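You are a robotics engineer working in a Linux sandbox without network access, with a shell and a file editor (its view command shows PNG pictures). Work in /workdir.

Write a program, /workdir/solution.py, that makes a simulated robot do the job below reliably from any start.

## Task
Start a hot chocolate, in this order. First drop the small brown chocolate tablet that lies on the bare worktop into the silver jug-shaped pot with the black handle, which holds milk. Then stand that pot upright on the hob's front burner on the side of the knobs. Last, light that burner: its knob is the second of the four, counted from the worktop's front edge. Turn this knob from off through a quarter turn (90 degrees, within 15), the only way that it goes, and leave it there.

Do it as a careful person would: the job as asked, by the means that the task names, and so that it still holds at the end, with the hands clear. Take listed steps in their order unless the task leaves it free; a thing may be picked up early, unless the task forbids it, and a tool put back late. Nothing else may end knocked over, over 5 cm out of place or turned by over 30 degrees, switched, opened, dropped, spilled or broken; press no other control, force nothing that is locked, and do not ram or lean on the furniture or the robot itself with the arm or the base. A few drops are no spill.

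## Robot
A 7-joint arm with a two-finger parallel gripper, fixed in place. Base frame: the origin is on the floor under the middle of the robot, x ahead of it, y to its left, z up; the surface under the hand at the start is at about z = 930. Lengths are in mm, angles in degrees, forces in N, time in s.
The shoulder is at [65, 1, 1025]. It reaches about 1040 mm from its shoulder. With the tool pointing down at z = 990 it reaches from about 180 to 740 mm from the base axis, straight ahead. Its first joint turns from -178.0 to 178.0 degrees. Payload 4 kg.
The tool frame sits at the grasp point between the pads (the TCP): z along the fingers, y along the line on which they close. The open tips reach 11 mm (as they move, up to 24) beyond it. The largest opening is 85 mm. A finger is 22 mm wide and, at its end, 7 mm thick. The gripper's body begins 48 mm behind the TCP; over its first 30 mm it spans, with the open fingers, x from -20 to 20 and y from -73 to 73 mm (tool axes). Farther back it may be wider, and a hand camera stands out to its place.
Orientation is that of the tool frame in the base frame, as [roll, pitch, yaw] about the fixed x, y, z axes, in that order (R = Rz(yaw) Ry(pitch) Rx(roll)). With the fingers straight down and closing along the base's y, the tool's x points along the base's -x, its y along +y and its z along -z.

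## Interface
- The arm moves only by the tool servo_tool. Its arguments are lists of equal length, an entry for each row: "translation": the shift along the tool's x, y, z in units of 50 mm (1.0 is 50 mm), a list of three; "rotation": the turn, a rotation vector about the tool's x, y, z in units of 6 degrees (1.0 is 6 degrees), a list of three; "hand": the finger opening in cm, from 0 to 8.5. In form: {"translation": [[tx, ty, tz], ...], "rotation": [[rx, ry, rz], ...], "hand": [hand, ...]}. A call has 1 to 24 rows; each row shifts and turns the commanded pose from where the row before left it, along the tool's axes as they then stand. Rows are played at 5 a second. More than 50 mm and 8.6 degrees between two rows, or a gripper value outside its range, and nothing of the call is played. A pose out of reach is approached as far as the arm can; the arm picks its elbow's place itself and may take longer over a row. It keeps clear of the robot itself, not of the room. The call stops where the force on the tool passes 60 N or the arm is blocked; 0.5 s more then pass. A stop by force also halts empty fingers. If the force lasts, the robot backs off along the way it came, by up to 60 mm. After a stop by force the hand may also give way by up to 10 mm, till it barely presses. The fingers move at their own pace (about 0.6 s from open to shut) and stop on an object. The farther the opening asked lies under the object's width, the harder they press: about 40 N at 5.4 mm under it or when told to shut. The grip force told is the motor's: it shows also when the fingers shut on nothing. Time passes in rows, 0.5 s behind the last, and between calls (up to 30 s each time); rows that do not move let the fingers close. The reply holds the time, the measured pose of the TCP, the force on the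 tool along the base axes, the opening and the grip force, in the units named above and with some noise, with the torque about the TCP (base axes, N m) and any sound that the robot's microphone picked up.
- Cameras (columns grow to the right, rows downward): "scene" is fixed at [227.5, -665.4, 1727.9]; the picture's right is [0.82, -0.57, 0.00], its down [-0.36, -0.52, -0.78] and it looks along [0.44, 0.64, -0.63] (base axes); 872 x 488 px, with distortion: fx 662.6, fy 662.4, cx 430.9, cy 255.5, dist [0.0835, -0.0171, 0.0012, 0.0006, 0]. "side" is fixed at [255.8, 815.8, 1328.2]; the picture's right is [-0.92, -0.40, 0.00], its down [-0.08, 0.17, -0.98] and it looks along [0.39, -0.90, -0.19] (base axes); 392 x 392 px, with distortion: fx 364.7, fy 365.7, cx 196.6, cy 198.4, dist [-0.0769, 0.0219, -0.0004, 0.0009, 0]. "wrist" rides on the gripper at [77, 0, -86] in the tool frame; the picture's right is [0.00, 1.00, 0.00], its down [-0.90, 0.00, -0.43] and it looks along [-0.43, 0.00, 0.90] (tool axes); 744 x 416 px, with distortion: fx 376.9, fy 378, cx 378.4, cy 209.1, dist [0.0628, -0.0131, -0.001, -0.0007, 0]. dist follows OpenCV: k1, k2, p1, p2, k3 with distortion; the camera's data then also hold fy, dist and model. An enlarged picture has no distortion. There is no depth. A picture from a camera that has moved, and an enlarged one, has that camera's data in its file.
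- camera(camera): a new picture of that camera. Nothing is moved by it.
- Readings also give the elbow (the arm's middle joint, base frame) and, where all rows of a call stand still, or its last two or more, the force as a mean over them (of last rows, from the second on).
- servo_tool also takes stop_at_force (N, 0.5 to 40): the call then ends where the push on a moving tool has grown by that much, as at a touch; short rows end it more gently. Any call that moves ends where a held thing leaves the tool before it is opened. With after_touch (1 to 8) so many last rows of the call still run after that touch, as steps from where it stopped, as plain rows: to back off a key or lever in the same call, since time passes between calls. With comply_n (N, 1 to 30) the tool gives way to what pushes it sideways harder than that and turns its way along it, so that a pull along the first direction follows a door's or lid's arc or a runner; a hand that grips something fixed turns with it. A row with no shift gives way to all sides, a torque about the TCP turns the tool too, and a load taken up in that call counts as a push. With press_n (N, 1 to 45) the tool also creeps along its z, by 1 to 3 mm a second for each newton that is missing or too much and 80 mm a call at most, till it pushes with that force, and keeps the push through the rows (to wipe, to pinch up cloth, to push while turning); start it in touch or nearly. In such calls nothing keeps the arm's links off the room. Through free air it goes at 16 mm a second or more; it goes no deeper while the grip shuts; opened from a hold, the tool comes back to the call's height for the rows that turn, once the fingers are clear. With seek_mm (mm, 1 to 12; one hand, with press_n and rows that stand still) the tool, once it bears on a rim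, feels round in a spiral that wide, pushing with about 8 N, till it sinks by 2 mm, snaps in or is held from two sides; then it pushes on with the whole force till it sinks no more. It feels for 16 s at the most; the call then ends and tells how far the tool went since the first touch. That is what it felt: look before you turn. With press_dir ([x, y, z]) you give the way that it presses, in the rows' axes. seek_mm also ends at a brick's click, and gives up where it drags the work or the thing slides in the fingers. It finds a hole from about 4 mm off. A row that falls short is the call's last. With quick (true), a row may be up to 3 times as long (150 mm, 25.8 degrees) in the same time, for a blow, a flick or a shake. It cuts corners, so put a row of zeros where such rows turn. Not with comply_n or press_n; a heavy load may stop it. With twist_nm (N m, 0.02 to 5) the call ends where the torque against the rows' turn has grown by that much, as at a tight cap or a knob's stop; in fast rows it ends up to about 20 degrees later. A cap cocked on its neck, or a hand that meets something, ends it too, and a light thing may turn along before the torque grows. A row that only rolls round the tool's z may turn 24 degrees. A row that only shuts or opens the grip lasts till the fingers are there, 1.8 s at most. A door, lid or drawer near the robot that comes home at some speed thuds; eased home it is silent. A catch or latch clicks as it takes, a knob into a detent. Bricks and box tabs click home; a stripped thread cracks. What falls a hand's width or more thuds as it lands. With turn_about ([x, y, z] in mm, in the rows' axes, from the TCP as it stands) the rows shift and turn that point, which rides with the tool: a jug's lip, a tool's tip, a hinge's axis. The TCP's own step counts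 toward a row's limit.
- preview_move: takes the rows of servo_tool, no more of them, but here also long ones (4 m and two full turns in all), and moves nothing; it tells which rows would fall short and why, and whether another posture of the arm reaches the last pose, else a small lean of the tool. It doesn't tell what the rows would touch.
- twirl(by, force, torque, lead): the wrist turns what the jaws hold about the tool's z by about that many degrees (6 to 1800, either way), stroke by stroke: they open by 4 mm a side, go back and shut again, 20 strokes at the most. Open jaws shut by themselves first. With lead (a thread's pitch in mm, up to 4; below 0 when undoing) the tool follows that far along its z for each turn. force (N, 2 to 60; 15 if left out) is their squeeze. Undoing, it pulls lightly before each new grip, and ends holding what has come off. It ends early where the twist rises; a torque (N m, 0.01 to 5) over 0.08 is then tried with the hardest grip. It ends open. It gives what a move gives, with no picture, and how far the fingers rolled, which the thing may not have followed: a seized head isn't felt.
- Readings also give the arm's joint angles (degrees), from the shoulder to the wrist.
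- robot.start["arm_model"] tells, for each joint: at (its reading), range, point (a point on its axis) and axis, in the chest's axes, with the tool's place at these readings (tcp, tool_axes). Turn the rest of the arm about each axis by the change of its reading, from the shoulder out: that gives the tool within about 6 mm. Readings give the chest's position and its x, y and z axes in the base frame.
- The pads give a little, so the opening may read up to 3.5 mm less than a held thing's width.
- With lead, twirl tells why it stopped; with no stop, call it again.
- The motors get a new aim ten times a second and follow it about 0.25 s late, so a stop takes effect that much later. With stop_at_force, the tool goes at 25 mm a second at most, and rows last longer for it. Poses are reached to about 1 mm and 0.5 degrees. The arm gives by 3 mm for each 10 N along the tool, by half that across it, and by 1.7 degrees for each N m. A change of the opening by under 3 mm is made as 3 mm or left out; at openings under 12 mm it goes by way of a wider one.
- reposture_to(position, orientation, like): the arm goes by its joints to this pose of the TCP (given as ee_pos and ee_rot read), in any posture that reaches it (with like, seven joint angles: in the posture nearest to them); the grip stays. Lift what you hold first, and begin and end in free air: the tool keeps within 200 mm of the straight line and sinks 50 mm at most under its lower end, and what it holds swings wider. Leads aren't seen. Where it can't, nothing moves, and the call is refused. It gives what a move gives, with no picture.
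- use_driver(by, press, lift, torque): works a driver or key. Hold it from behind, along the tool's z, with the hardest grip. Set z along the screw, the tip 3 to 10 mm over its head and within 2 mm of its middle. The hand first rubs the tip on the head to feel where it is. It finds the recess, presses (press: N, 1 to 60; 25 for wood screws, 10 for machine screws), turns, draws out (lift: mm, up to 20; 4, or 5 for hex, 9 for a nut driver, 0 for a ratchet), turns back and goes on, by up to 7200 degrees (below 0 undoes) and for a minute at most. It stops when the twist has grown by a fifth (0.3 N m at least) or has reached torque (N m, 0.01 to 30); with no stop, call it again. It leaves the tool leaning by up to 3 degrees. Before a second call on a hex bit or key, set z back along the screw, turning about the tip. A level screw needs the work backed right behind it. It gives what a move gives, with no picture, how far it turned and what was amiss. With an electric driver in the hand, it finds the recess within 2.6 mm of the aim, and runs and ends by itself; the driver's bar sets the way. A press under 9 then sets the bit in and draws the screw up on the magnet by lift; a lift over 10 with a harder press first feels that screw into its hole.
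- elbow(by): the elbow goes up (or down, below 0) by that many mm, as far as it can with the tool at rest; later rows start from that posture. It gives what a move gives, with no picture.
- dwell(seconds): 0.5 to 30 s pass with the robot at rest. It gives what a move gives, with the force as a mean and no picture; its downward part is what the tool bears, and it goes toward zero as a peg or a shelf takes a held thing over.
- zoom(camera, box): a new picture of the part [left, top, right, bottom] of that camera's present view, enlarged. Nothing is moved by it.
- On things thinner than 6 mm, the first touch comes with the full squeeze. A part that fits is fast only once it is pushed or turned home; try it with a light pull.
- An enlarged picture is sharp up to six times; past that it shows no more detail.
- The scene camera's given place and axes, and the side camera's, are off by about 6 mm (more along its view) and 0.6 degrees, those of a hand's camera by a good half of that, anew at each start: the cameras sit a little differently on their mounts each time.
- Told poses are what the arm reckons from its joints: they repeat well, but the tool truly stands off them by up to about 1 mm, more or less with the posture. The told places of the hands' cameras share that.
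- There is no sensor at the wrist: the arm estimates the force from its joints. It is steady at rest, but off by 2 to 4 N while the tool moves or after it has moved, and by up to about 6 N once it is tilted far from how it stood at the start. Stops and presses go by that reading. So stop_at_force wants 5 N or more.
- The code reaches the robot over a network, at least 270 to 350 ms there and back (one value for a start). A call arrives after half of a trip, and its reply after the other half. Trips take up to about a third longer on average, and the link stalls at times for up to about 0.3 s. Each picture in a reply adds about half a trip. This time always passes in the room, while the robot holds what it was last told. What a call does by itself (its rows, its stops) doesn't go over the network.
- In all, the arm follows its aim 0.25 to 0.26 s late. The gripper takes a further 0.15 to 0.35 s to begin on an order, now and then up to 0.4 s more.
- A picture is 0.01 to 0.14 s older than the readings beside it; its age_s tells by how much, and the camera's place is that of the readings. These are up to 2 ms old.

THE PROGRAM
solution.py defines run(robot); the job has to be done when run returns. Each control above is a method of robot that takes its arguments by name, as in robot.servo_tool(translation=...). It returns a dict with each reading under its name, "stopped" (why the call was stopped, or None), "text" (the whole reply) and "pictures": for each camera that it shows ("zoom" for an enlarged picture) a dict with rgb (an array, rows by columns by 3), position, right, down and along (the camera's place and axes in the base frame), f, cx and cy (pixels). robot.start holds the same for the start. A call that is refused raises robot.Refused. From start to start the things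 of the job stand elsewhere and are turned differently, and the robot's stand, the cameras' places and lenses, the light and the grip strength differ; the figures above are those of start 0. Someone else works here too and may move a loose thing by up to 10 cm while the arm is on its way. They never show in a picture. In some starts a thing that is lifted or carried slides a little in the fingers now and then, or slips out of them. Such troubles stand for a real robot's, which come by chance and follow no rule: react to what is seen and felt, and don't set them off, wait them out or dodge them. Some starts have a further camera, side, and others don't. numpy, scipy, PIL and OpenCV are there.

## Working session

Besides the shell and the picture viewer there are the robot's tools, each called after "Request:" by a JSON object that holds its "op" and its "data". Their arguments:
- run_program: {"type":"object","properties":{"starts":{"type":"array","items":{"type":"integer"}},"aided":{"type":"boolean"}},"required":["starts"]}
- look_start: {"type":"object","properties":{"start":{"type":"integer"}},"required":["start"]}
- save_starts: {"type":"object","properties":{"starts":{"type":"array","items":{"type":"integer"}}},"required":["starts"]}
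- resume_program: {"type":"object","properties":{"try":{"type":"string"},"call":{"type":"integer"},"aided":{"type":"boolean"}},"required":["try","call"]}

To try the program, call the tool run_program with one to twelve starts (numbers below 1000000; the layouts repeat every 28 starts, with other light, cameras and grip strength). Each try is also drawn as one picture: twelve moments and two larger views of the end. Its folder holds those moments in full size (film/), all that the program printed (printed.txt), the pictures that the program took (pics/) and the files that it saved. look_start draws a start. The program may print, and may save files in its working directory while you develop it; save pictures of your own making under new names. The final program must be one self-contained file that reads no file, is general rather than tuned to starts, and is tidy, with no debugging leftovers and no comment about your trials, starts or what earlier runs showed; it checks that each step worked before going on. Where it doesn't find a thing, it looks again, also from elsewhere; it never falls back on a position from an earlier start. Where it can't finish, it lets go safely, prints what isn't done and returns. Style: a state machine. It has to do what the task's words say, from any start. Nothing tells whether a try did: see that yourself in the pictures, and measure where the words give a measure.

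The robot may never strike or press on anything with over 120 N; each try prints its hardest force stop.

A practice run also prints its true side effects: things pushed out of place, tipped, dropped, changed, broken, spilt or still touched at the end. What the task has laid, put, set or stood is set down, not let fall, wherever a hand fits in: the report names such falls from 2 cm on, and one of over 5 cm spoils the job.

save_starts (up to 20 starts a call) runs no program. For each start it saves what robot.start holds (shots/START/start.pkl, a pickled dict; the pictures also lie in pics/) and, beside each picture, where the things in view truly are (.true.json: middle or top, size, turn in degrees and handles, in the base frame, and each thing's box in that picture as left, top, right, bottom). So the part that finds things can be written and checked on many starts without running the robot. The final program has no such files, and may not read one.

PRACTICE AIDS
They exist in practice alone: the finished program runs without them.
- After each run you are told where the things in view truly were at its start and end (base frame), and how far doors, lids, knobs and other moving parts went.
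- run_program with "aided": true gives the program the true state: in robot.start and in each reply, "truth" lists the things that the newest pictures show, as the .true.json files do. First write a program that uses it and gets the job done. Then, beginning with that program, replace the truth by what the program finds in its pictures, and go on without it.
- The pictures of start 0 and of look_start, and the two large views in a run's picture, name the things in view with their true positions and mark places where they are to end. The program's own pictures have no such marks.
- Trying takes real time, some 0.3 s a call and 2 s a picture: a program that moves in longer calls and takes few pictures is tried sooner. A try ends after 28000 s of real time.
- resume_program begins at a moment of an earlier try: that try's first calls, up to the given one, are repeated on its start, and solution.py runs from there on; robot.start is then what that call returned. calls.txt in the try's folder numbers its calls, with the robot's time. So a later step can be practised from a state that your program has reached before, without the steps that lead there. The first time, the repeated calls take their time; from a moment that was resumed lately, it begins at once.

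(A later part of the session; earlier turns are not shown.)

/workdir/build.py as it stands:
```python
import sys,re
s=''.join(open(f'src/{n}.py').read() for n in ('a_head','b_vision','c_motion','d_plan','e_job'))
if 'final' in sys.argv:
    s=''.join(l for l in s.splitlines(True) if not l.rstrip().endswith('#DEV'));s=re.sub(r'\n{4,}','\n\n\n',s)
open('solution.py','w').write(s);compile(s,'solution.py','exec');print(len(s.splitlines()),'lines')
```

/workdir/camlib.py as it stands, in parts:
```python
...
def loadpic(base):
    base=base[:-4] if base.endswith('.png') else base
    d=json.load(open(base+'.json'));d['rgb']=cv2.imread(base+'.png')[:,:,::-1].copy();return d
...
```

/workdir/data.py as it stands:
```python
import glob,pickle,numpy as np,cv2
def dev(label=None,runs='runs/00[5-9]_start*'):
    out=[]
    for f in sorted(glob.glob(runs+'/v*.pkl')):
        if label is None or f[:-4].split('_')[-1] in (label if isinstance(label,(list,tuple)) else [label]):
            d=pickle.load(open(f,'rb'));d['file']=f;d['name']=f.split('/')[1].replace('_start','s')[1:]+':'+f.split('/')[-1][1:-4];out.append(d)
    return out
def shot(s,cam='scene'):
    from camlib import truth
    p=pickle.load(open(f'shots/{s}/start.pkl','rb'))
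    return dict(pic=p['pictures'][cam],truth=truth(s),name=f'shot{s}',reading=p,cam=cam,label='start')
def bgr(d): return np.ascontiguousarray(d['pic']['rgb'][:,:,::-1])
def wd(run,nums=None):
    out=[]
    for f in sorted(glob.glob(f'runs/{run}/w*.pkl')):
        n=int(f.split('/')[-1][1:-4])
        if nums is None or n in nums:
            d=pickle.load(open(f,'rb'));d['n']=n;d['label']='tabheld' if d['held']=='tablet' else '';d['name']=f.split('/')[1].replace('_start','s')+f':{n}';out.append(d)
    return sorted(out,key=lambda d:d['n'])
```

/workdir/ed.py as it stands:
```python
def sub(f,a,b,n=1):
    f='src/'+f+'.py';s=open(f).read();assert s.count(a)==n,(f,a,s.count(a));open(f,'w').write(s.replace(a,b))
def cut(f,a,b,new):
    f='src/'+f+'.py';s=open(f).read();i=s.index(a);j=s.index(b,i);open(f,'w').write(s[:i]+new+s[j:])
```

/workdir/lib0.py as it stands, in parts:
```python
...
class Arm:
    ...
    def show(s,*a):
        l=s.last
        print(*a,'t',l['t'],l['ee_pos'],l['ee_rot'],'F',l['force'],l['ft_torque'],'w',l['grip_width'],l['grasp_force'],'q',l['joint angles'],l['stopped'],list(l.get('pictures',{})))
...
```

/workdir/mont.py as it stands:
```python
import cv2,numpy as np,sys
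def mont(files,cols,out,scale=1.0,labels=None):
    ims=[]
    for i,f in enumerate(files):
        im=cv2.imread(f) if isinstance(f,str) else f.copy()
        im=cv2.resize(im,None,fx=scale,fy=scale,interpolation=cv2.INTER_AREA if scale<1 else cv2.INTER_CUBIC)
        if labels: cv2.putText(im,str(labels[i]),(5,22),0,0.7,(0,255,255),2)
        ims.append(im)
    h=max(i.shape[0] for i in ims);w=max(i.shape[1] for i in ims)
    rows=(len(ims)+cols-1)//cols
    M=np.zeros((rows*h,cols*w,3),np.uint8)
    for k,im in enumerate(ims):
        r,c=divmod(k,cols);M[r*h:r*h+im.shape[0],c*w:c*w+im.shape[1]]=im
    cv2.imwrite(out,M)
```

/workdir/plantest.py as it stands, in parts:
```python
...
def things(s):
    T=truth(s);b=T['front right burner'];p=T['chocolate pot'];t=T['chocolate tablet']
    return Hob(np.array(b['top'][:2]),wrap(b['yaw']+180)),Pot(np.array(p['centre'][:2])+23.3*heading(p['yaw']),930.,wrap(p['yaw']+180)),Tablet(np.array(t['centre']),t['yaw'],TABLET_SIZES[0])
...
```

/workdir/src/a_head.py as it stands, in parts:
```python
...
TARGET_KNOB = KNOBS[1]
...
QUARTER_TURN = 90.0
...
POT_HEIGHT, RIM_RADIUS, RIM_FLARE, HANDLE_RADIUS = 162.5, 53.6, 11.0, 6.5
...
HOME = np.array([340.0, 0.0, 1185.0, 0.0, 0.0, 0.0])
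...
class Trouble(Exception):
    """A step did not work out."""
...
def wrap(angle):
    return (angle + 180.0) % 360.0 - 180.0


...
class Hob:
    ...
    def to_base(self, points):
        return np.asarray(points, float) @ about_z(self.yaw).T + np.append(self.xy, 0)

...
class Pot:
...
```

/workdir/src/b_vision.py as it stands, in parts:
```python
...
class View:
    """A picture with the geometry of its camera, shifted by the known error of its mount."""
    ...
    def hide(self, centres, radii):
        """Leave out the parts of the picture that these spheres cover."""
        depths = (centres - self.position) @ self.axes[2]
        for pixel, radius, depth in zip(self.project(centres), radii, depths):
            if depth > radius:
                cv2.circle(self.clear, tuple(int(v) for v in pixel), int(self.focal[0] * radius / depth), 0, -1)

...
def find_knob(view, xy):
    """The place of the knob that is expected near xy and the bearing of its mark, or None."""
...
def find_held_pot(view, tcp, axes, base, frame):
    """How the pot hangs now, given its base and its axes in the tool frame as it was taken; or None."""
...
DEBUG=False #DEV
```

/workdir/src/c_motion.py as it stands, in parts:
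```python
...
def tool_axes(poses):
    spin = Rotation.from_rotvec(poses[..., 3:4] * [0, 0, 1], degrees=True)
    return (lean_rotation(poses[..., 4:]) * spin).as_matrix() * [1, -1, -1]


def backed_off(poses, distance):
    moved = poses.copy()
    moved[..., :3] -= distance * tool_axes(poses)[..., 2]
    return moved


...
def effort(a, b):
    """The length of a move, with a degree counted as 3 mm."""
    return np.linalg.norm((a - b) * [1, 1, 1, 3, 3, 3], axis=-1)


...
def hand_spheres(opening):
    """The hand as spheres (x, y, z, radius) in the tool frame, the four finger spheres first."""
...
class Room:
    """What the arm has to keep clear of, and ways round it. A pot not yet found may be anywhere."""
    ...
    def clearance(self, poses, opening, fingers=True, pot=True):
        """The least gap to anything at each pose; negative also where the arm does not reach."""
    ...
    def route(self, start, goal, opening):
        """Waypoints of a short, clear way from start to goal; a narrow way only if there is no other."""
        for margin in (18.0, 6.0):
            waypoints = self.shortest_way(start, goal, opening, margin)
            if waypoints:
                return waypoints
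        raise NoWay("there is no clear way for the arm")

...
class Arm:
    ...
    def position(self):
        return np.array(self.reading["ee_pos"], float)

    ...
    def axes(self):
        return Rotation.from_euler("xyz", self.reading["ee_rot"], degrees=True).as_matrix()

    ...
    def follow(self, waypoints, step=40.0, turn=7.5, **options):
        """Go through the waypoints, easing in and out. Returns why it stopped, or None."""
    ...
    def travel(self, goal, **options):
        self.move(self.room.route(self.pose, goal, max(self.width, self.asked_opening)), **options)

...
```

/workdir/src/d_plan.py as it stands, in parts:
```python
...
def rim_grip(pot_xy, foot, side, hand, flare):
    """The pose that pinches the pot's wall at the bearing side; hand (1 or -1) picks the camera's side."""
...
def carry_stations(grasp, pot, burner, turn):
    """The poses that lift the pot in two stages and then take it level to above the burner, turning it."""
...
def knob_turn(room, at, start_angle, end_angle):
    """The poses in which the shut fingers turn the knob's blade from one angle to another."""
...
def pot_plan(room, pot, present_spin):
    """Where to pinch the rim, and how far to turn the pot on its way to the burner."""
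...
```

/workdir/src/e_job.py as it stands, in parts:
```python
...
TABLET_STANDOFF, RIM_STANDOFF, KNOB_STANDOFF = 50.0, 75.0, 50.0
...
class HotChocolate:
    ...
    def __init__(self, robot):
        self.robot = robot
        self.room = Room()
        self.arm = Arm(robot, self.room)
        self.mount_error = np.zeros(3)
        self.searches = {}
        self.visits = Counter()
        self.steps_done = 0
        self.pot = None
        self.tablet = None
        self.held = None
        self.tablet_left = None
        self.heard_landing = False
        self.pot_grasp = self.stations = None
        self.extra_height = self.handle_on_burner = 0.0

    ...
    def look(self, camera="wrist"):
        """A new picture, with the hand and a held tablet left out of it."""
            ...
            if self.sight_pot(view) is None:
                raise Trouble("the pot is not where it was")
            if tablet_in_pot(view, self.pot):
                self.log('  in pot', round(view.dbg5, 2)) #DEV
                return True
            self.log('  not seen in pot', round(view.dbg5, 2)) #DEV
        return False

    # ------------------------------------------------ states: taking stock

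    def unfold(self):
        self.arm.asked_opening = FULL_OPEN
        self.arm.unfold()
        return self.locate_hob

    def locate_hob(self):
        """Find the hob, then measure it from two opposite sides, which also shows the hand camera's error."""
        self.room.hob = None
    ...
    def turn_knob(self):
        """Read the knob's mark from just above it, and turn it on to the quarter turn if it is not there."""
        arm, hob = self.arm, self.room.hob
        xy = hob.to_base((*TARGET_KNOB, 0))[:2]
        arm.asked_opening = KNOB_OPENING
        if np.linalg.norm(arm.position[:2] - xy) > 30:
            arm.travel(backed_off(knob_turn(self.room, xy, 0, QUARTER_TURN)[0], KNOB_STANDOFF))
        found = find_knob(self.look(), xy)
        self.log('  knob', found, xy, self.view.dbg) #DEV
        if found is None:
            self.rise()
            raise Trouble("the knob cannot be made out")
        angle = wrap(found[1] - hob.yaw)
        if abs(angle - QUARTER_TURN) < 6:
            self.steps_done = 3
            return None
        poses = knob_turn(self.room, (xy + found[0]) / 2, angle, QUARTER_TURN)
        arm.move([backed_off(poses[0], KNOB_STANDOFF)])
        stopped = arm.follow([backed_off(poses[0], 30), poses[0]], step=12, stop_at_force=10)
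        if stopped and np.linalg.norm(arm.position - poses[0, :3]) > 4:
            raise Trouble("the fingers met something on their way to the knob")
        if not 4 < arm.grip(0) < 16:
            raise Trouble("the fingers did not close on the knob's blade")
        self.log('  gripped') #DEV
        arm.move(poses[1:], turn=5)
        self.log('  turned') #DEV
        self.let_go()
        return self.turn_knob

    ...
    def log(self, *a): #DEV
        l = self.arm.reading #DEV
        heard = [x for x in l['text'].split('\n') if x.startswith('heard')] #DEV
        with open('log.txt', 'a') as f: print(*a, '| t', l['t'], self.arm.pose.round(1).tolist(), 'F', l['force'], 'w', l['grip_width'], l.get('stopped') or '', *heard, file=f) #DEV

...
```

```bash
cd /workdir && python - <<'E'
from ed import *
sub('e_job','''    # ------------------------------------------------ states: taking stock
''','''    def sight_knob(self, xy):
        """The knob's place and the bearing of its mark, from just above it; from other sides if need be."""
        lookouts = backed_off(knob_turn(self.room, xy, 0, QUARTER_TURN)[::3], KNOB_STANDOFF)
        for lookout in lookouts[::-1] if self.knob_turned else lookouts:
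            self.arm.travel(lookout)
            found = find_knob(self.look(), xy)
            self.log('  knob', found, xy, self.view.dbg) #DEV
            if found is not None:
                return found
        raise Trouble("the knob cannot be made out")

    # ------------------------------------------------ states: taking stock
''')
cut('e_job','''        if np.linalg.norm(arm.position[:2] - xy) > 30:''','''        stopped = arm.follow([backed_off(poses[0], 30), poses[0]]''','''        seen_xy, mark = self.sight_knob(xy)
        angle = wrap(mark - hob.yaw)
        if abs(angle - QUARTER_TURN) < 6:
            self.steps_done = 3
            return None
        poses = knob_turn(self.room, (xy + seen_xy) / 2, angle, QUARTER_TURN)
        arm.travel(backed_off(poses[0], KNOB_STANDOFF))
''')
sub('e_job','''        self.log('  turned') #DEV
''','''        self.knob_turned = True
        self.log('  turned') #DEV
''')
sub('e_job','self.heard_landing = False','self.heard_landing = self.knob_turned = False')
sub('e_job','''"""Read the knob's mark from just above it, and turn it on to the quarter turn if it is not there."""''','''"""Read the knob's mark, and turn the knob on to the quarter turn if it is not there."""''')
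E
cat > plantest3.py <<'E'
from plantest import *
rng=np.random.default_rng(0)
for s in range(28):
    room=Room();room.hob,room.pot,tab=things(s);hob=room.hob;pot=room.pot
    pg,turn=pot_plan(room,pot,0);S=carry_stations(pg,pot,hob.xy,turn)
    room.pot=Pot(hob.xy,980.,pot.handle+turn);rel=backed_off(S[-1]-[0,0,40,0,0,0],62)
    xy=hob.to_base([*TARGET_KNOB,0])[:2];K=knob_turn(room,xy,0,90);L=backed_off(K[::3],50)
    n=[len(room.route(a,b,36)) for a,b in ((rel,L[0]),(L[0],L[1]),(L[1],L[2]),(L[2],HOME))]
    m=[]
    for i in range(4):
        P=knob_turn(room,xy+rng.normal(0,1.5,2),rng.normal(0,1.5),90)
        m.append((len(room.route(L[0],backed_off(P[0],50),36)),len(room.route(backed_off(P[-1],50),L[2],39)),round(effort(P[0],K[0]))))
    print(s,K[0,2:],room.clearance(L,36),n,m)
E
python plantest3.py
```

```text
0 [978.   0.   9.   0.] [41. 39. 32.] [2, 1, 1, 1] [(1, 1, 3), (1, 1, 2), (1, 1, 4), (1, 1, 2)]
1 [976.   0.   0.   0.] [40. 40. 40.] [2, 1, 1, 1] [(1, 1, 7), (1, 1, 2), (1, 1, 2), (1, 1, 3)]
2 [977.   0.   3.   0.] [40. 40. 39.] [2, 1, 1, 1] [(1, 1, 4), (1, 1, 2), (1, 1, 2), (1, 1, 2)]
3 [976.   0.   0.   0.] [40. 40. 40.] [2, 1, 1, 1] [(1, 1, 4), (1, 1, 7), (1, 1, 3), (1, 1, 9)]
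4 [977.   0.   3.   0.] [40. 40. 38.] [2, 1, 1, 1] [(1, 1, 4), (1, 1, 3), (1, 1, 3), (1, 1, 4)]
5 [976.   0.   0.   0.] [40. 40. 40.] [2, 1, 1, 1] [(1, 1, 8), (1, 1, 1), (1, 1, 4), (1, 1, 5)]
6 [977. -45.   4.  -5.] [41. 39. 33.] [2, 1, 1, 2] [(1, 1, 8), (1, 1, 5), (1, 1, 3), (1, 1, 5)]
7 [977.   0.   3.   0.] [40. 40. 38.] [2, 1, 1, 1] [(1, 1, 3), (1, 1, 8), (1, 1, 3), (1, 1, 5)]
8 [978.   0.   9.   0.] [41. 39. 32.] [2, 1, 1, 1] [(1, 1, 6), (1, 1, 5), (1, 1, 4), (1, 1, 4)]
9 [978.   0.   9.   1.] [41. 39. 33.] [2, 1, 1, 1] [(1, 1, 4), (1, 1, 1), (1, 1, 7), (1, 1, 6)]
10 [976.   0.   0.   0.] [40. 40. 40.] [2, 1, 1, 1] [(1, 1, 2), (1, 1, 4), (1, 1, 3), (1, 1, 3)]
11 [977.   0.   3.   0.] [40. 40. 38.] [2, 1, 1, 1] [(1, 1, 2), (1, 1, 6), (1, 1, 4), (1, 1, 2)]
12 [977.   0.   3.  -0.] [40. 40. 38.] [2, 1, 1, 1] [(1, 1, 9), (1, 1, 5), (1, 1, 4), (1, 1, 7)]
13 [976.   0.   0.   0.] [40. 40. 40.] [2, 1, 1, 1] [(1, 1, 5), (1, 1, 4), (1, 1, 8), (1, 1, 7)]
14 [976.   0.   0.  -0.] [40. 40. 40.] [2, 1, 1, 1] [(1, 1, 6), (1, 1, 2), (1, 1, 7), (1, 1, 3)]
15 [977.  45.   4.   5.] [41. 40. 36.] [3, 1, 1, 1] [(1, 1, 3), (1, 1, 2), (1, 1, 3), (1, 1, 7)]
16 [977.   0.   3.   0.] [40. 40. 39.] [2, 1, 1, 1] [(1, 1, 2), (1, 1, 4), (1, 1, 3), (1, 1, 4)]
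17 [978.   0.   9.   1.] [41. 39. 33.] [2, 1, 1, 1] [(1, 1, 2), (1, 1, 7), (1, 1, 5), (1, 1, 3)]
18 [978.   0.   9.  -0.] [41. 39. 30.] [2, 1, 1, 1] [(1, 1, 4), (1, 1, 13), (1, 1, 3), (1, 1, 3)]
19 [977.   0.   3.   0.] [40. 40. 38.] [2, 1, 1, 1] [(1, 1, 4), (1, 1, 8), (1, 1, 8), (1, 1, 7)]
20 [976.   0.   0.   0.] [40. 40. 40.] [2, 1, 1, 1] [(1, 1, 4), (1, 1, 3), (1, 1, 4), (1, 1, 2)]
21 [978.   0.   9.   0.] [41. 39. 32.] [2, 1, 1, 1] [(1, 1, 4), (1, 1, 2), (1, 1, 5), (1, 1, 2)]
22 [978.   0.   9.   1.] [41. 39. 33.] [2, 1, 1, 1] [(1, 1, 3), (1, 1, 4), (1, 1, 10), (1, 1, 2)]
23 [978.   0.   9.   0.] [41. 39. 32.] [3, 1, 1, 1] [(1, 1, 6), (1, 1, 3), (1, 1, 13), (1, 1, 5)]
24 [977.   0.   3.   0.] [40. 40. 39.] [2, 1, 1, 1] [(1, 1, 5), (1, 1, 4), (1, 1, 2), (1, 1, 4)]
25 [977.   0.   3.   0.] [40. 40. 38.] [2, 1, 1, 1] [(1, 1, 3), (1, 1, 10), (1, 1, 1), (1, 1, 2)]
26 [977.   0.   3.   0.] [40. 40. 39.] [2, 1, 1, 1] [(1, 1, 5), (1, 1, 2), (1, 1, 2), (1, 1, 2)]
27 [976.   0.   0.   0.] [40. 40. 40.] [2, 1, 1, 1] [(1, 1, 2), (1, 1, 1), (1, 1, 4), (1, 1, 2)]
```

```bash
cd /workdir && python build.py final && awk 'length>120{print FNR": "length}' solution.py; grep -c "DEV\|dbg\|DEBUG\|open(\|pickle" solution.py; python mock.py 2>&1 | grep -v "servo\|hang\|touch" | head -30; cp solution.py final_a.py
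```

```text
1344 lines
0
== [0]
stand_pot
locate_pot
== [0, 1]
locate_pot
== [0, 0, 0, 2]
locate_pot
== [0, 0, 0, 0, 1, 2]
stand_pot
check_pot
== [0, 0, 0, 0, 0, 0, 6]
stand_pot
locate_pot
```

Request:
{"op": "run_program", "data": {"starts": [50,51,52,53,54,55,56,57,58,59,60,61]}}

```text
start 50: the program ran to its end; ended at 140 s after 64 calls; force stops 0; side effects: none; picture: runs/012_start50/film.png
truly, at the start (base frame, mm): chocolate tablet middle [525.0, -472.0, 940.0], turned 82.0 degrees; chocolate pot middle [558.0, -163.0, 1013.0], turned 175.0 degrees; front right burner top [695.0, 255.0, 980.0], turned -180.0 degrees; front right burner knob middle [760.0, 65.0, 951.0], turned to 0.0 degrees (shut 0.0, open 160.0); front left burner knob middle [660.0, 65.0, 951.0], turned to 0.0 degrees (shut 0.0, open 160.0); cutlery top drawer middle [603.0, -142.0, 764.0], slid to 0.0 (shut 0.0, open 340.0)
truly, at the end (base frame, mm): chocolate tablet middle [693.0, 257.0, 994.0], turned 127.0 degrees; chocolate pot middle [712.0, 270.0, 1063.0], turned -140.0 degrees; front right burner top [695.0, 255.0, 980.0], turned -180.0 degrees; front right burner knob middle [760.0, 65.0, 951.0], turned to 90.4 degrees (shut 0.0, open 160.0); front left burner knob middle [660.0, 65.0, 951.0], turned to 0.0 degrees (shut 0.0, open 160.0)
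truly, parts that move: front right burner knob turns from 0 (shut) to 160 (open) degrees: 0 at the start, 0 to 90.4 on the way, 90.4 at the end; front left burner knob turns from 0 (shut) to 160 (open) degrees: 0 at the start, 0 to 0 on the way, 0 at the end; cutlery top drawer slides from 0 (shut) to 340 (open) mm: 0 at the start, 0 to 0 on the way, 0 at the end; back right burner knob turns from 0 (shut) to 160 (open) degrees: 0 at the start, 0 to 0 on the way, 0 at the end; back left burner knob turns from 0 (shut) to 160 (open) degrees: 0 at the start, 0 to 0 on the way, 0 at the end; soap pump slides from 0 (shut) to 8 (open) mm: -0 at the start, -0 to -0 on the way, -0 at the end
Done.

start 51: the program ran to its end; ended at 140 s after 60 calls; force stops 0; side effects: none; picture: runs/012_start51/film.png
truly, at the start (base frame, mm): chocolate tablet middle [477.0, -493.0, 940.0], turned 15.0 degrees; chocolate pot middle [547.0, -143.0, 1013.0], turned 46.0 degrees; front right burner top [695.0, 205.0, 980.0], turned -180.0 degrees; front right burner knob middle [760.0, 15.0, 951.0], turned to 0.0 degrees (shut 0.0, open 160.0); front left burner knob middle [660.0, 15.0, 951.0], turned to 0.0 degrees (shut 0.0, open 160.0); cutlery top drawer middle [603.0, -192.0, 764.0], slid to 0.0 (shut 0.0, open 340.0); back right burner knob middle [860.0, 15.0, 951.0], turned to 0.0 degrees (shut 0.0, open 160.0)
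truly, at the end (base frame, mm): chocolate tablet middle [690.0, 210.0, 994.0], turned 10.0 degrees; chocolate pot middle [677.0, 189.0, 1063.0], turned 40.0 degrees; front right burner top [695.0, 205.0, 980.0], turned -180.0 degrees; front right burner knob middle [760.0, 15.0, 951.0], turned to 90.5 degrees (shut 0.0, open 160.0); front left burner knob middle [660.0, 15.0, 951.0], turned to 0.0 degrees (shut 0.0, open 160.0)
truly, parts that move: front right burner knob turns from 0 (shut) to 160 (open) degrees: 0 at the start, 0 to 90.5 on the way, 90.5 at the end; front left burner knob turns from 0 (shut) to 160 (open) degrees: 0 at the start, 0 to 0 on the way, 0 at the end; cutlery top drawer slides from 0 (shut) to 340 (open) mm: 0 at the start, 0 to 0 on the way, 0 at the end; back right burner knob turns from 0 (shut) to 160 (open) degrees: 0 at the start, 0 to 0 on the way, 0 at the end; back left burner knob turns from 0 (shut) to 160 (open) degrees: 0 at the start, 0 to 0 on the way, 0 at the end
Done.

start 52: the program ran to its end; ended at 140 s after 62 calls; force stops 0; side effects: none; picture: runs/012_start52/film.png
truly, at the start (base frame, mm): chocolate tablet middle [803.0, -342.0, 940.0], turned -93.0 degrees; chocolate pot middle [490.0, -128.0, 1013.0], turned -133.0 degrees; front right burner top [645.0, 255.0, 980.0], turned -180.0 degrees; front right burner knob middle [710.0, 65.0, 951.0], turned to 0.0 degrees (shut 0.0, open 160.0); front left burner knob middle [610.0, 65.0, 951.0], turned to 0.0 degrees (shut 0.0, open 160.0); cutlery top drawer middle [553.0, -142.0, 764.0], slid to 0.0 (shut 0.0, open 340.0)
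truly, at the end (base frame, mm): chocolate tablet middle [636.0, 237.0, 994.0], turned -54.0 degrees; chocolate pot middle [645.0, 277.0, 1063.0], turned -92.0 degrees; front right burner top [645.0, 255.0, 980.0], turned -180.0 degrees; front right burner knob middle [710.0, 65.0, 951.0], turned to 89.5 degrees (shut 0.0, open 160.0); front left burner knob middle [610.0, 65.0, 951.0], turned to 0.0 degrees (shut 0.0, open 160.0)
truly, parts that move: front right burner knob turns from 0 (shut) to 160 (open) degrees: 0 at the start, 0 to 89.5 on the way, 89.5 at the end; front left burner knob turns from 0 (shut) to 160 (open) degrees: 0 at the start, 0 to 0 on the way, 0 at the end; cutlery top drawer slides from 0 (shut) to 340 (open) mm: 0 at the start, 0 to 0 on the way, 0 at the end; back right burner knob turns from 0 (shut) to 160 (open) degrees: 0 at the start, 0 to 0 on the way, 0 at the end; back left burner knob turns from 0 (shut) to 160 (open) degrees: 0 at the start, 0 to 0 on the way, 0 at the end; soap pump slides from 0 (shut) to 8 (open) mm: -0 at the start, -0 to -0 on the way, -0 at the end; kitchen hot tap turns from 0 (shut) to 75 (open) degrees: 0 at the start, 0 to 0 on the way, 0 at the end
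Done.

start 53: the program ran to its end; ended at 140 s after 62 calls; force stops 0; side effects: none; picture: runs/012_start53/film.png
truly, at the start (base frame, mm): chocolate tablet middle [616.0, -245.0, 940.0], turned -109.0 degrees; chocolate pot middle [473.0, -209.0, 1013.0], turned 119.0 degrees; front right burner top [645.0, 205.0, 980.0], turned -180.0 degrees; front right burner knob middle [710.0, 15.0, 951.0], turned to 0.0 degrees (shut 0.0, open 160.0); front left burner knob middle [610.0, 15.0, 951.0], turned to 0.0 degrees (shut 0.0, open 160.0)
truly, at the end (base frame, mm): chocolate tablet middle [643.0, 210.0, 994.0], turned -45.0 degrees; chocolate pot middle [667.0, 205.0, 1063.0], turned -178.0 degrees; front right burner top [645.0, 205.0, 980.0], turned -180.0 degrees; front right burner knob middle [710.0, 15.0, 951.0], turned to 89.8 degrees (shut 0.0, open 160.0); front left burner knob middle [610.0, 15.0, 951.0], turned to 0.0 degrees (shut 0.0, open 160.0)
truly, parts that move: front right burner knob turns from 0 (shut) to 160 (open) degrees: 0 at the start, 0 to 89.8 on the way, 89.8 at the end; front left burner knob turns from 0 (shut) to 160 (open) degrees: 0 at the start, 0 to 0 on the way, 0 at the end; back right burner knob turns from 0 (shut) to 160 (open) degrees: 0 at the start, 0 to 0 on the way, 0 at the end; back left burner knob turns from 0 (shut) to 160 (open) degrees: 0 at the start, 0 to 0 on the way, 0 at the end; soap pump slides from 0 (shut) to 8 (open) mm: -0 at the start, -0 to -0 on the way, -0 at the end
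Done.

start 54: the program ran to its end; ended at 132 s after 62 calls; force stops 0; side effects: none; picture: runs/012_start54/film.png
truly, at the start (base frame, mm): chocolate tablet middle [468.0, -388.0, 940.0], turned -95.0 degrees; chocolate pot middle [512.0, -133.0, 1013.0], turned 171.0 degrees; front right burner top [645.0, 255.0, 980.0], turned -180.0 degrees; front right burner knob middle [710.0, 65.0, 951.0], turned to 0.0 degrees (shut 0.0, open 160.0); front left burner knob middle [610.0, 65.0, 951.0], turned to 0.0 degrees (shut 0.0, open 160.0); cutlery top drawer middle [553.0, -142.0, 764.0], slid to 0.0 (shut 0.0, open 340.0)
truly, at the end (base frame, mm): chocolate tablet middle [660.0, 275.0, 994.0], turned -64.0 degrees; chocolate pot middle [668.0, 270.0, 1063.0], turned -138.0 degrees; front right burner top [645.0, 255.0, 980.0], turned -180.0 degrees; front right burner knob middle [710.0, 65.0, 951.0], turned to 90.2 degrees (shut 0.0, open 160.0); front left burner knob middle [610.0, 65.0, 951.0], turned to 0.0 degrees (shut 0.0, open 160.0)
truly, parts that move: front right burner knob turns from 0 (shut) to 160 (open) degrees: 0 at the start, 0 to 90.2 on the way, 90.2 at the end; front left burner knob turns from 0 (shut) to 160 (open) degrees: 0 at the start, 0 to 0 on the way, 0 at the end; cutlery top drawer slides from 0 (shut) to 340 (open) mm: 0 at the start, 0 to 0 on the way, 0 at the end; back right burner knob turns from 0 (shut) to 160 (open) degrees: 0 at the start, 0 to 0 on the way, 0 at the end; back left burner knob turns from 0 (shut) to 160 (open) degrees: 0 at the start, 0 to 0 on the way, 0 at the end; soap pump slides from 0 (shut) to 8 (open) mm: -0 at the start, -0 to -0 on the way, -0 at the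 end
Done.

start 55: the program ran to its end; ended at 144 s after 70 calls; force stops 0; side effects: none; picture: runs/012_start55/film.png
truly, at the start (base frame, mm): chocolate tablet middle [728.0, -319.0, 940.0], turned -138.0 degrees; chocolate pot middle [455.0, -115.0, 1013.0], turned 152.0 degrees; front right burner top [595.0, 255.0, 980.0], turned -180.0 degrees; front right burner knob middle [660.0, 65.0, 951.0], turned to 0.0 degrees (shut 0.0, open 160.0); front left burner knob middle [560.0, 65.0, 951.0], turned to 0.0 degrees (shut 0.0, open 160.0); cutlery top drawer middle [503.0, -142.0, 764.0], slid to 0.0 (shut 0.0, open 340.0); back right burner knob middle [760.0, 65.0, 951.0], turned to 0.0 degrees (shut 0.0, open 160.0)
truly, at the end (base frame, mm): chocolate tablet middle [591.0, 248.0, 994.0], turned 60.0 degrees; chocolate pot middle [619.0, 257.0, 1063.0], turned -171.0 degrees; front right burner top [595.0, 255.0, 980.0], turned -180.0 degrees; front right burner knob middle [660.0, 65.0, 951.0], turned to 89.7 degrees (shut 0.0, open 160.0); front left burner knob middle [560.0, 65.0, 951.0], turned to 0.0 degrees (shut 0.0, open 160.0)
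truly, parts that move: front right burner knob turns from 0 (shut) to 160 (open) degrees: 0 at the start, 0 to 89.7 on the way, 89.7 at the end; front left burner knob turns from 0 (shut) to 160 (open) degrees: 0 at the start, 0 to 0 on the way, 0 at the end; cutlery top drawer slides from 0 (shut) to 340 (open) mm: 0 at the start, 0 to 0 on the way, 0 at the end; back right burner knob turns from 0 (shut) to 160 (open) degrees: 0 at the start, 0 to 0 on the way, 0 at the end; back left burner knob turns from 0 (shut) to 160 (open) degrees: 0 at the start, 0 to 0 on the way, 0 at the end; soap pump slides from 0 (shut) to 8 (open) mm: -0 at the start, -0 to -0 on the way, -0 at the end; kitchen hot tap turns from 0 (shut) to 75 (open) degrees: 0 at the start, 0 to 0 on the way, 0 at the end
Done.

start 56: the program ran to its end; ended at 138 s after 64 calls; force stops 0; side effects: none; picture: runs/012_start56/film.png
truly, at the start (base frame, mm): chocolate tablet middle [818.0, -332.0, 940.0], turned 74.0 degrees; chocolate pot middle [562.0, -195.0, 1013.0], turned -117.0 degrees; front right burner top [695.0, 205.0, 980.0], turned -180.0 degrees; front right burner knob middle [760.0, 15.0, 951.0], turned to 0.0 degrees (shut 0.0, open 160.0); front left burner knob middle [660.0, 15.0, 951.0], turned to 0.0 degrees (shut 0.0, open 160.0)
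truly, at the end (base frame, mm): chocolate tablet middle [671.0, 202.0, 994.0], turned 110.0 degrees; chocolate pot middle [688.0, 230.0, 1063.0], turned -73.0 degrees; front right burner top [695.0, 205.0, 980.0], turned -180.0 degrees; front right burner knob middle [760.0, 15.0, 951.0], turned to 89.5 degrees (shut 0.0, open 160.0); front left burner knob middle [660.0, 15.0, 951.0], turned to 0.0 degrees (shut 0.0, open 160.0)
truly, parts that move: front right burner knob turns from 0 (shut) to 160 (open) degrees: 0 at the start, 0 to 89.5 on the way, 89.5 at the end; front left burner knob turns from 0 (shut) to 160 (open) degrees: 0 at the start, 0 to 0 on the way, 0 at the end; back right burner knob turns from 0 (shut) to 160 (open) degrees: 0 at the start, 0 to 0 on the way, 0 at the end; back left burner knob turns from 0 (shut) to 160 (open) degrees: 0 at the start, 0 to 0 on the way, 0 at the end; cutlery top drawer slides from 0 (shut) to 340 (open) mm: 0 at the start, 0 to 0 on the way, 0 at the end
Done.

start 57: the program ran to its end; ended at 145 s after 64 calls; force stops 0; side effects: none; picture: runs/012_start57/film.png
truly, at the start (base frame, mm): chocolate tablet middle [762.0, -356.0, 940.0], turned 91.0 degrees; chocolate pot middle [454.0, -136.0, 1013.0], turned -53.0 degrees; front right burner top [595.0, 255.0, 980.0], turned -180.0 degrees; front right burner knob middle [660.0, 65.0, 951.0], turned to 0.0 degrees (shut 0.0, open 160.0); front left burner knob middle [560.0, 65.0, 951.0], turned to 0.0 degrees (shut 0.0, open 160.0); back right burner knob middle [760.0, 65.0, 951.0], turned to 0.0 degrees (shut 0.0, open 160.0)
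truly, at the end (base frame, mm): chocolate tablet middle [580.0, 248.0, 994.0], turned 111.0 degrees; chocolate pot middle [575.0, 262.0, 1063.0], turned -21.0 degrees; front right burner top [595.0, 255.0, 980.0], turned -180.0 degrees; front right burner knob middle [660.0, 65.0, 951.0], turned to 89.2 degrees (shut 0.0, open 160.0); front left burner knob middle [560.0, 65.0, 951.0], turned to 0.0 degrees (shut 0.0, open 160.0)
truly, parts that move: front right burner knob turns from 0 (shut) to 160 (open) degrees: 0 at the start, 0 to 89.2 on the way, 89.2 at the end; front left burner knob turns from 0 (shut) to 160 (open) degrees: 0 at the start, 0 to 0 on the way, 0 at the end; back right burner knob turns from 0 (shut) to 160 (open) degrees: 0 at the start, 0 to 0 on the way, 0 at the end; back left burner knob turns from 0 (shut) to 160 (open) degrees: 0 at the start, 0 to 0 on the way, 0 at the end; soap pump slides from 0 (shut) to 8 (open) mm: -0 at the start, -0 to -0 on the way, -0 at the end; kitchen hot tap turns from 0 (shut) to 75 (open) degrees: 0 at the start, 0 to 0 on the way, 0 at the end
Done.

start 58: the program ran to its end; ended at 135 s after 60 calls; force stops 0; side effects: none; picture: runs/012_start58/film.png
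truly, at the start (base frame, mm): chocolate tablet middle [518.0, -403.0, 940.0], turned -76.0 degrees; chocolate pot middle [493.0, -75.0, 1013.0], turned 85.0 degrees; front right burner top [645.0, 255.0, 980.0], turned -180.0 degrees; front right burner knob middle [710.0, 65.0, 951.0], turned to 0.0 degrees (shut 0.0, open 160.0); front left burner knob middle [610.0, 65.0, 951.0], turned to 0.0 degrees (shut 0.0, open 160.0); cutlery top drawer middle [553.0, -142.0, 764.0], slid to 0.0 (shut 0.0, open 340.0)
truly, at the end (base frame, mm): chocolate tablet middle [640.0, 263.0, 994.0], turned 24.0 degrees; chocolate pot middle [670.0, 256.0, 1063.0], turned -173.0 degrees; front right burner knob middle [710.0, 65.0, 951.0], turned to 89.2 degrees (shut 0.0, open 160.0); front left burner knob middle [610.0, 65.0, 951.0], turned to 0.0 degrees (shut 0.0, open 160.0)
truly, parts that move: front right burner knob turns from 0 (shut) to 160 (open) degrees: 0 at the start, 0 to 89.2 on the way, 89.2 at the end; front left burner knob turns from 0 (shut) to 160 (open) degrees: 0 at the start, 0 to 0 on the way, 0 at the end; cutlery top drawer slides from 0 (shut) to 340 (open) mm: 0 at the start, 0 to 0 on the way, 0 at the end; back right burner knob turns from 0 (shut) to 160 (open) degrees: 0 at the start, 0 to 0 on the way, 0 at the end; back left burner knob turns from 0 (shut) to 160 (open) degrees: 0 at the start, 0 to 0 on the way, 0 at the end
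Done.

start 59: the program ran to its end; ended at 135 s after 60 calls; force stops 0; side effects: none; picture: runs/012_start59/film.png
truly, at the start (base frame, mm): chocolate tablet middle [438.0, -505.0, 940.0], turned 131.0 degrees; chocolate pot middle [443.0, -172.0, 1013.0], turned 43.0 degrees; front right burner top [595.0, 205.0, 980.0], turned -180.0 degrees; front right burner knob middle [660.0, 15.0, 951.0], turned to 0.0 degrees (shut 0.0, open 160.0); front left burner knob middle [560.0, 15.0, 951.0], turned to 0.0 degrees (shut 0.0, open 160.0); back right burner knob middle [760.0, 15.0, 951.0], turned to 0.0 degrees (shut 0.0, open 160.0); back left burner knob middle [860.0, 15.0, 951.0], turned to 0.0 degrees (shut 0.0, open 160.0)
truly, at the end (base frame, mm): chocolate tablet middle [600.0, 208.0, 994.0], turned 126.0 degrees; chocolate pot middle [580.0, 186.0, 1063.0], turned 44.0 degrees; front right burner top [595.0, 205.0, 980.0], turned -180.0 degrees; front right burner knob middle [660.0, 15.0, 951.0], turned to 89.7 degrees (shut 0.0, open 160.0); front left burner knob middle [560.0, 15.0, 951.0], turned to 0.0 degrees (shut 0.0, open 160.0)
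truly, parts that move: front right burner knob turns from 0 (shut) to 160 (open) degrees: 0 at the start, 0 to 89.7 on the way, 89.7 at the end; front left burner knob turns from 0 (shut) to 160 (open) degrees: 0 at the start, 0 to 0 on the way, 0 at the end; back right burner knob turns from 0 (shut) to 160 (open) degrees: 0 at the start, 0 to 0 on the way, 0 at the end; back left burner knob turns from 0 (shut) to 160 (open) degrees: 0 at the start, 0 to 0 on the way, 0 at the end
Done.

start 60: the program ran to its end; ended at 139 s after 64 calls; force stops 0; side effects: none; picture: runs/012_start60/film.png
truly, at the start (base frame, mm): chocolate tablet middle [592.0, -384.0, 940.0], turned 102.0 degrees; chocolate pot middle [521.0, -189.0, 1013.0], turned 155.0 degrees; front right burner top [645.0, 205.0, 980.0], turned -180.0 degrees; front right burner knob middle [710.0, 15.0, 951.0], turned to 0.0 degrees (shut 0.0, open 160.0); front left burner knob middle [610.0, 15.0, 951.0], turned to 0.0 degrees (shut 0.0, open 160.0); back right burner knob middle [810.0, 15.0, 951.0], turned to 0.0 degrees (shut 0.0, open 160.0)
truly, at the end (base frame, mm): chocolate tablet middle [648.0, 207.0, 994.0], turned 151.0 degrees; chocolate pot middle [669.0, 213.0, 1063.0], turned -167.0 degrees; front right burner top [645.0, 205.0, 980.0], turned -180.0 degrees; front right burner knob middle [710.0, 15.0, 951.0], turned to 88.5 degrees (shut 0.0, open 160.0); front left burner knob middle [610.0, 15.0, 951.0], turned to 0.0 degrees (shut 0.0, open 160.0)
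truly, parts that move: front right burner knob turns from 0 (shut) to 160 (open) degrees: 0 at the start, 0 to 88.5 on the way, 88.5 at the end; front left burner knob turns from 0 (shut) to 160 (open) degrees: 0 at the start, 0 to 0 on the way, 0 at the end; back right burner knob turns from 0 (shut) to 160 (open) degrees: 0 at the start, 0 to 0 on the way, 0 at the end; back left burner knob turns from 0 (shut) to 160 (open) degrees: 0 at the start, 0 to 0 on the way, 0 at the end; soap pump slides from 0 (shut) to 8 (open) mm: -0 at the start, -0 to -0 on the way, -0 at the end
Done.

start 61: the program ran to its end; ended at 142 s after 62 calls; force stops 0; side effects: none; picture: runs/012_start61/film.png
truly, at the start (base frame, mm): chocolate tablet middle [577.0, -236.0, 940.0], turned -22.0 degrees; chocolate pot middle [405.0, -185.0, 1013.0], turned -9.0 degrees; front right burner top [595.0, 205.0, 980.0], turned -180.0 degrees; front right burner knob middle [660.0, 15.0, 951.0], turned to 0.0 degrees (shut 0.0, open 160.0); front left burner knob middle [560.0, 15.0, 951.0], turned to 0.0 degrees (shut 0.0, open 160.0); cutlery top drawer middle [503.0, -192.0, 764.0], slid to 0.0 (shut 0.0, open 340.0); back right burner knob middle [760.0, 15.0, 951.0], turned to 0.0 degrees (shut 0.0, open 160.0)
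truly, at the end (base frame, mm): chocolate tablet middle [593.0, 203.0, 994.0], turned -29.0 degrees; chocolate pot middle [574.0, 213.0, 1063.0], turned -21.0 degrees; front right burner top [595.0, 205.0, 980.0], turned -180.0 degrees; front right burner knob middle [660.0, 15.0, 951.0], turned to 89.5 degrees (shut 0.0, open 160.0); front left burner knob middle [560.0, 15.0, 951.0], turned to 0.0 degrees (shut 0.0, open 160.0)
truly, parts that move: front right burner knob turns from 0 (shut) to 160 (open) degrees: 0 at the start, 0 to 89.5 on the way, 89.5 at the end; front left burner knob turns from 0 (shut) to 160 (open) degrees: 0 at the start, 0 to 0 on the way, 0 at the end; cutlery top drawer slides from 0 (shut) to 340 (open) mm: 0 at the start, 0 to 0 on the way, 0 at the end; back right burner knob turns from 0 (shut) to 160 (open) degrees: 0 at the start, 0 to 0 on the way, 0 at the end; back left burner knob turns from 0 (shut) to 160 (open) degrees: 0 at the start, 0 to 0 on the way, 0 at the end; soap pump slides from 0 (shut) to 8 (open) mm: -0 at the start, -0 to -0 on the way, -0 at the end; cutlery second drawer slides from 0 (shut) to 340 (open) mm: 0 at the start, 0 to 0 on the way, 0 at the end
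Done.
```

```bash
cd /workdir && cmp solution.py final_a.py && cmp solution.py runs/012_start61/solution.py && echo "same file as tested"; ls runs | tail -13 | tr '\n' ' '; echo; cat runs/012_start*/printed.txt | sort | uniq -c; ls runs/012_start54/film runs/012_start54/pics | tr '\n' ' '; python - <<'E'
import numpy as np
R={50:((712,270),-140,(695,255),(693,257),90.4),51:((677,189),40,(695,205),(690,210),90.5),52:((645,277),-92,(645,255),(636,237),89.5),
53:((667,205),-178,(645,205),(643,210),89.8),54:((668,270),-138,(645,255),(660,275),90.2),55:((619,257),-171,(595,255),(591,248),89.7),
56:((688,230),-73,(695,205),(671,202),89.5),57:((575,262),-21,(595,255),(580,248),89.2),58:((670,256),-173,(645,255),(640,263),89.2),
59:((580,186),44,(595,205),(600,208),89.7),60:((669,213),-167,(645,205),(648,207),88.5),61:((574,213),-21,(595,205),(593,203),89.5)}
print()
for s,(c,y,b,t,k) in R.items():
    ax=np.array(c)+23.3*np.array([np.cos(np.radians(y)),np.sin(np.radians(y))])
    print(s,'pot axis off burner %.1f'%np.linalg.norm(ax-b),'tablet off pot axis %.0f'%np.linalg.norm(ax-t),'knob',k)
E
```

```text
same file as tested
011_start49 012_start50 012_start51 012_start52 012_start53 012_start54 012_start55 012_start56 012_start57 012_start58 012_start59 012_start60 012_start61 
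     12 Done.
runs/012_start54/film: 00_0s.png 01_10s.png 02_26s.png 03_35s.png 04_48s.png 05_60s.png 06_68s.png 07_81s.png 08_92s.png 09_105s.png 10_122s.png 11_132s.png  runs/012_start54/pics: 000_scene.json 000_scene.png 000_side.json 000_side.png 000_wrist.json 000_wrist.png 004_scene.json 004_scene.png 007_wrist.json 007_wrist.png 011_wrist.json 011_wrist.png 012_scene.json 012_scene.png 014_wrist.json 014_wrist.png 015_scene.json 015_scene.png 017_wrist.json 017_wrist.png 025_wrist.json 025_wrist.png 032_wrist.json 032_wrist.png 034_wrist.json 034_wrist.png 039_wrist.json 039_wrist.png 042_wrist.json 042_wrist.png 044_wrist.json 044_wrist.png 047_wrist.json 047_wrist.png 049_wrist.json 049_wrist.png 052_wrist.json 052_wrist.png 054_wrist.json 054_wrist.png 057_wrist.json 057_wrist.png 065_wrist.json 065_wrist.png 067_wrist.json 067_wrist.png 077_wrist.json 077_wrist.png 
50 pot axis off burner 0.8 tablet off pot axis 2 knob 90.4
51 pot axis off burner 1.0 tablet off pot axis 8 knob 90.5
52 pot axis off burner 1.5 tablet off pot axis 19 knob 89.5
53 pot axis off burner 1.5 tablet off pot axis 6 knob 89.8
54 pot axis off burner 5.7 tablet off pot axis 23 knob 90.2
55 pot axis off burner 1.9 tablet off pot axis 7 knob 89.7
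56 pot axis off burner 2.7 tablet off pot axis 24 knob 89.5
57 pot axis off burner 2.2 tablet off pot axis 18 knob 89.2
58 pot axis off burner 2.6 tablet off pot axis 12 knob 89.2
59 pot axis off burner 3.3 tablet off pot axis 7 knob 89.7
60 pot axis off burner 3.0 tablet off pot axis 2 knob 88.5
61 pot axis off burner 0.8 tablet off pot axis 3 knob 89.5
```

View /workdir/runs/012_start54/film.png

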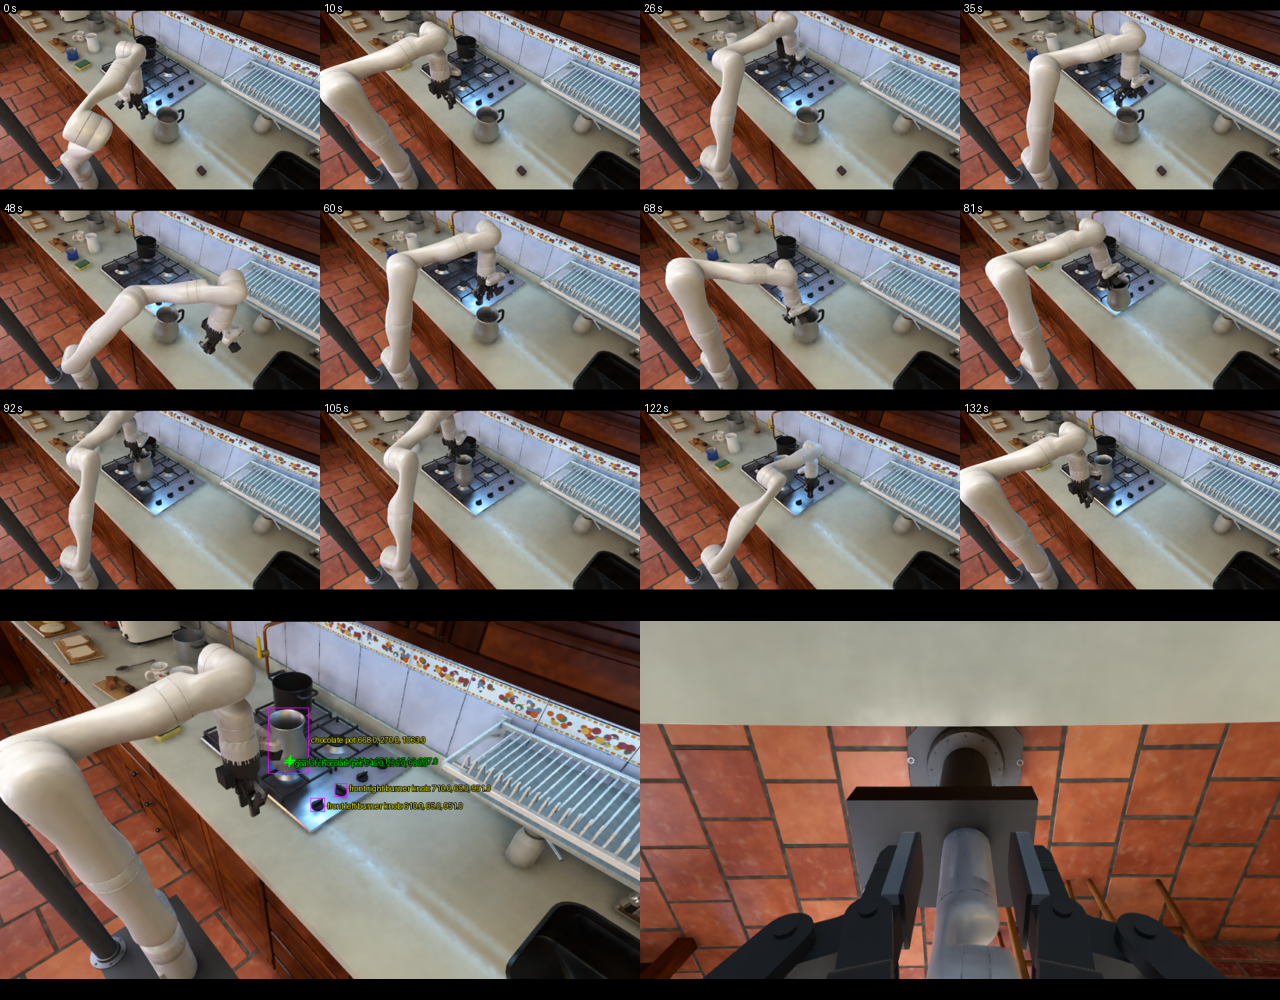

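```bash
cd /workdir && cat > slid.py <<'E'
from vt import *
from camlib import loadpic
import glob
M=np.array([[0,1,0],[-.90,0,-.43],[-.43,0,.90]]);M/=np.linalg.norm(M,axis=1,keepdims=True)
ims=[];lab=[]
for s in range(50,62):
    P=[loadpic(f) for f in sorted(glob.glob(f'runs/012_start{s}/pics/*_wrist.png'))][:-3]
    z=P[-1]['position'][2];seq=[]
    while abs(P[-1]['position'][2]-z)<25 and len(seq)<9: seq.insert(0,P.pop())
    seq.insert(0,P.pop());out=[]
    for p in seq:
        v=View(p);A=v.axes.T@M;tcp=v.position-A@[77,0,-86]
        sp=hand_spheres(3)[:8]+[0,0,0,3];v.hide(tcp+sp[:,:3]@A.T,sp[:,3]);best=None
        for hand in (1,-1):
            g=rim_grip(np.array([500.,0]),0.,180,hand,RIM_FLARE)[0];G=tool_axes(g)
            find_held_pot(v,tcp,A,(np.array([500.,0,0])-g[:3])@G,G.T)
            if best is None or v.dbg[0]>best[0]: best=v.dbg
        out.append(int(best[1][2]))
    print(s,out,flush=True)
    for p,n in ((seq[0],'first'),(seq[-1],'last')): ims.append(np.ascontiguousarray(p['rgb'][:,:,::-1]));lab.append(f'{s} {n}')
mont(ims,4,'v/show.png',.48,lab)
E
python slid.py
```

```text
50 [-5, -7, -7, -7, -7, -6, -5, -5]
51 [0, 2, -1, -2, -8, -6, -8]
52 [-9, -9, -10, -10, -10, -9, -9, -9]
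53 [5, 0, -1, 6, 2, -2, -1, -1]
54 [24, 17, 17, 17, 16, 16, 16, 17]
55 [-9, -10, -11, -11, -11, -10, -9, -10]
56 [-7, -7, -3, -8, -9, -9, -8, -8]
57 [12, 7, 7, 2, 6, 8, 5, 6]
58 [2, -1, 1, 4, -1, 4, 5]
59 [1, 1, 0, 4, 1, 0, 1]
60 [0, 0, 0, 0, 0, 0, 0, 2]
61 [-2, 2, -1, -4, -4, -4, -2, -3]
```

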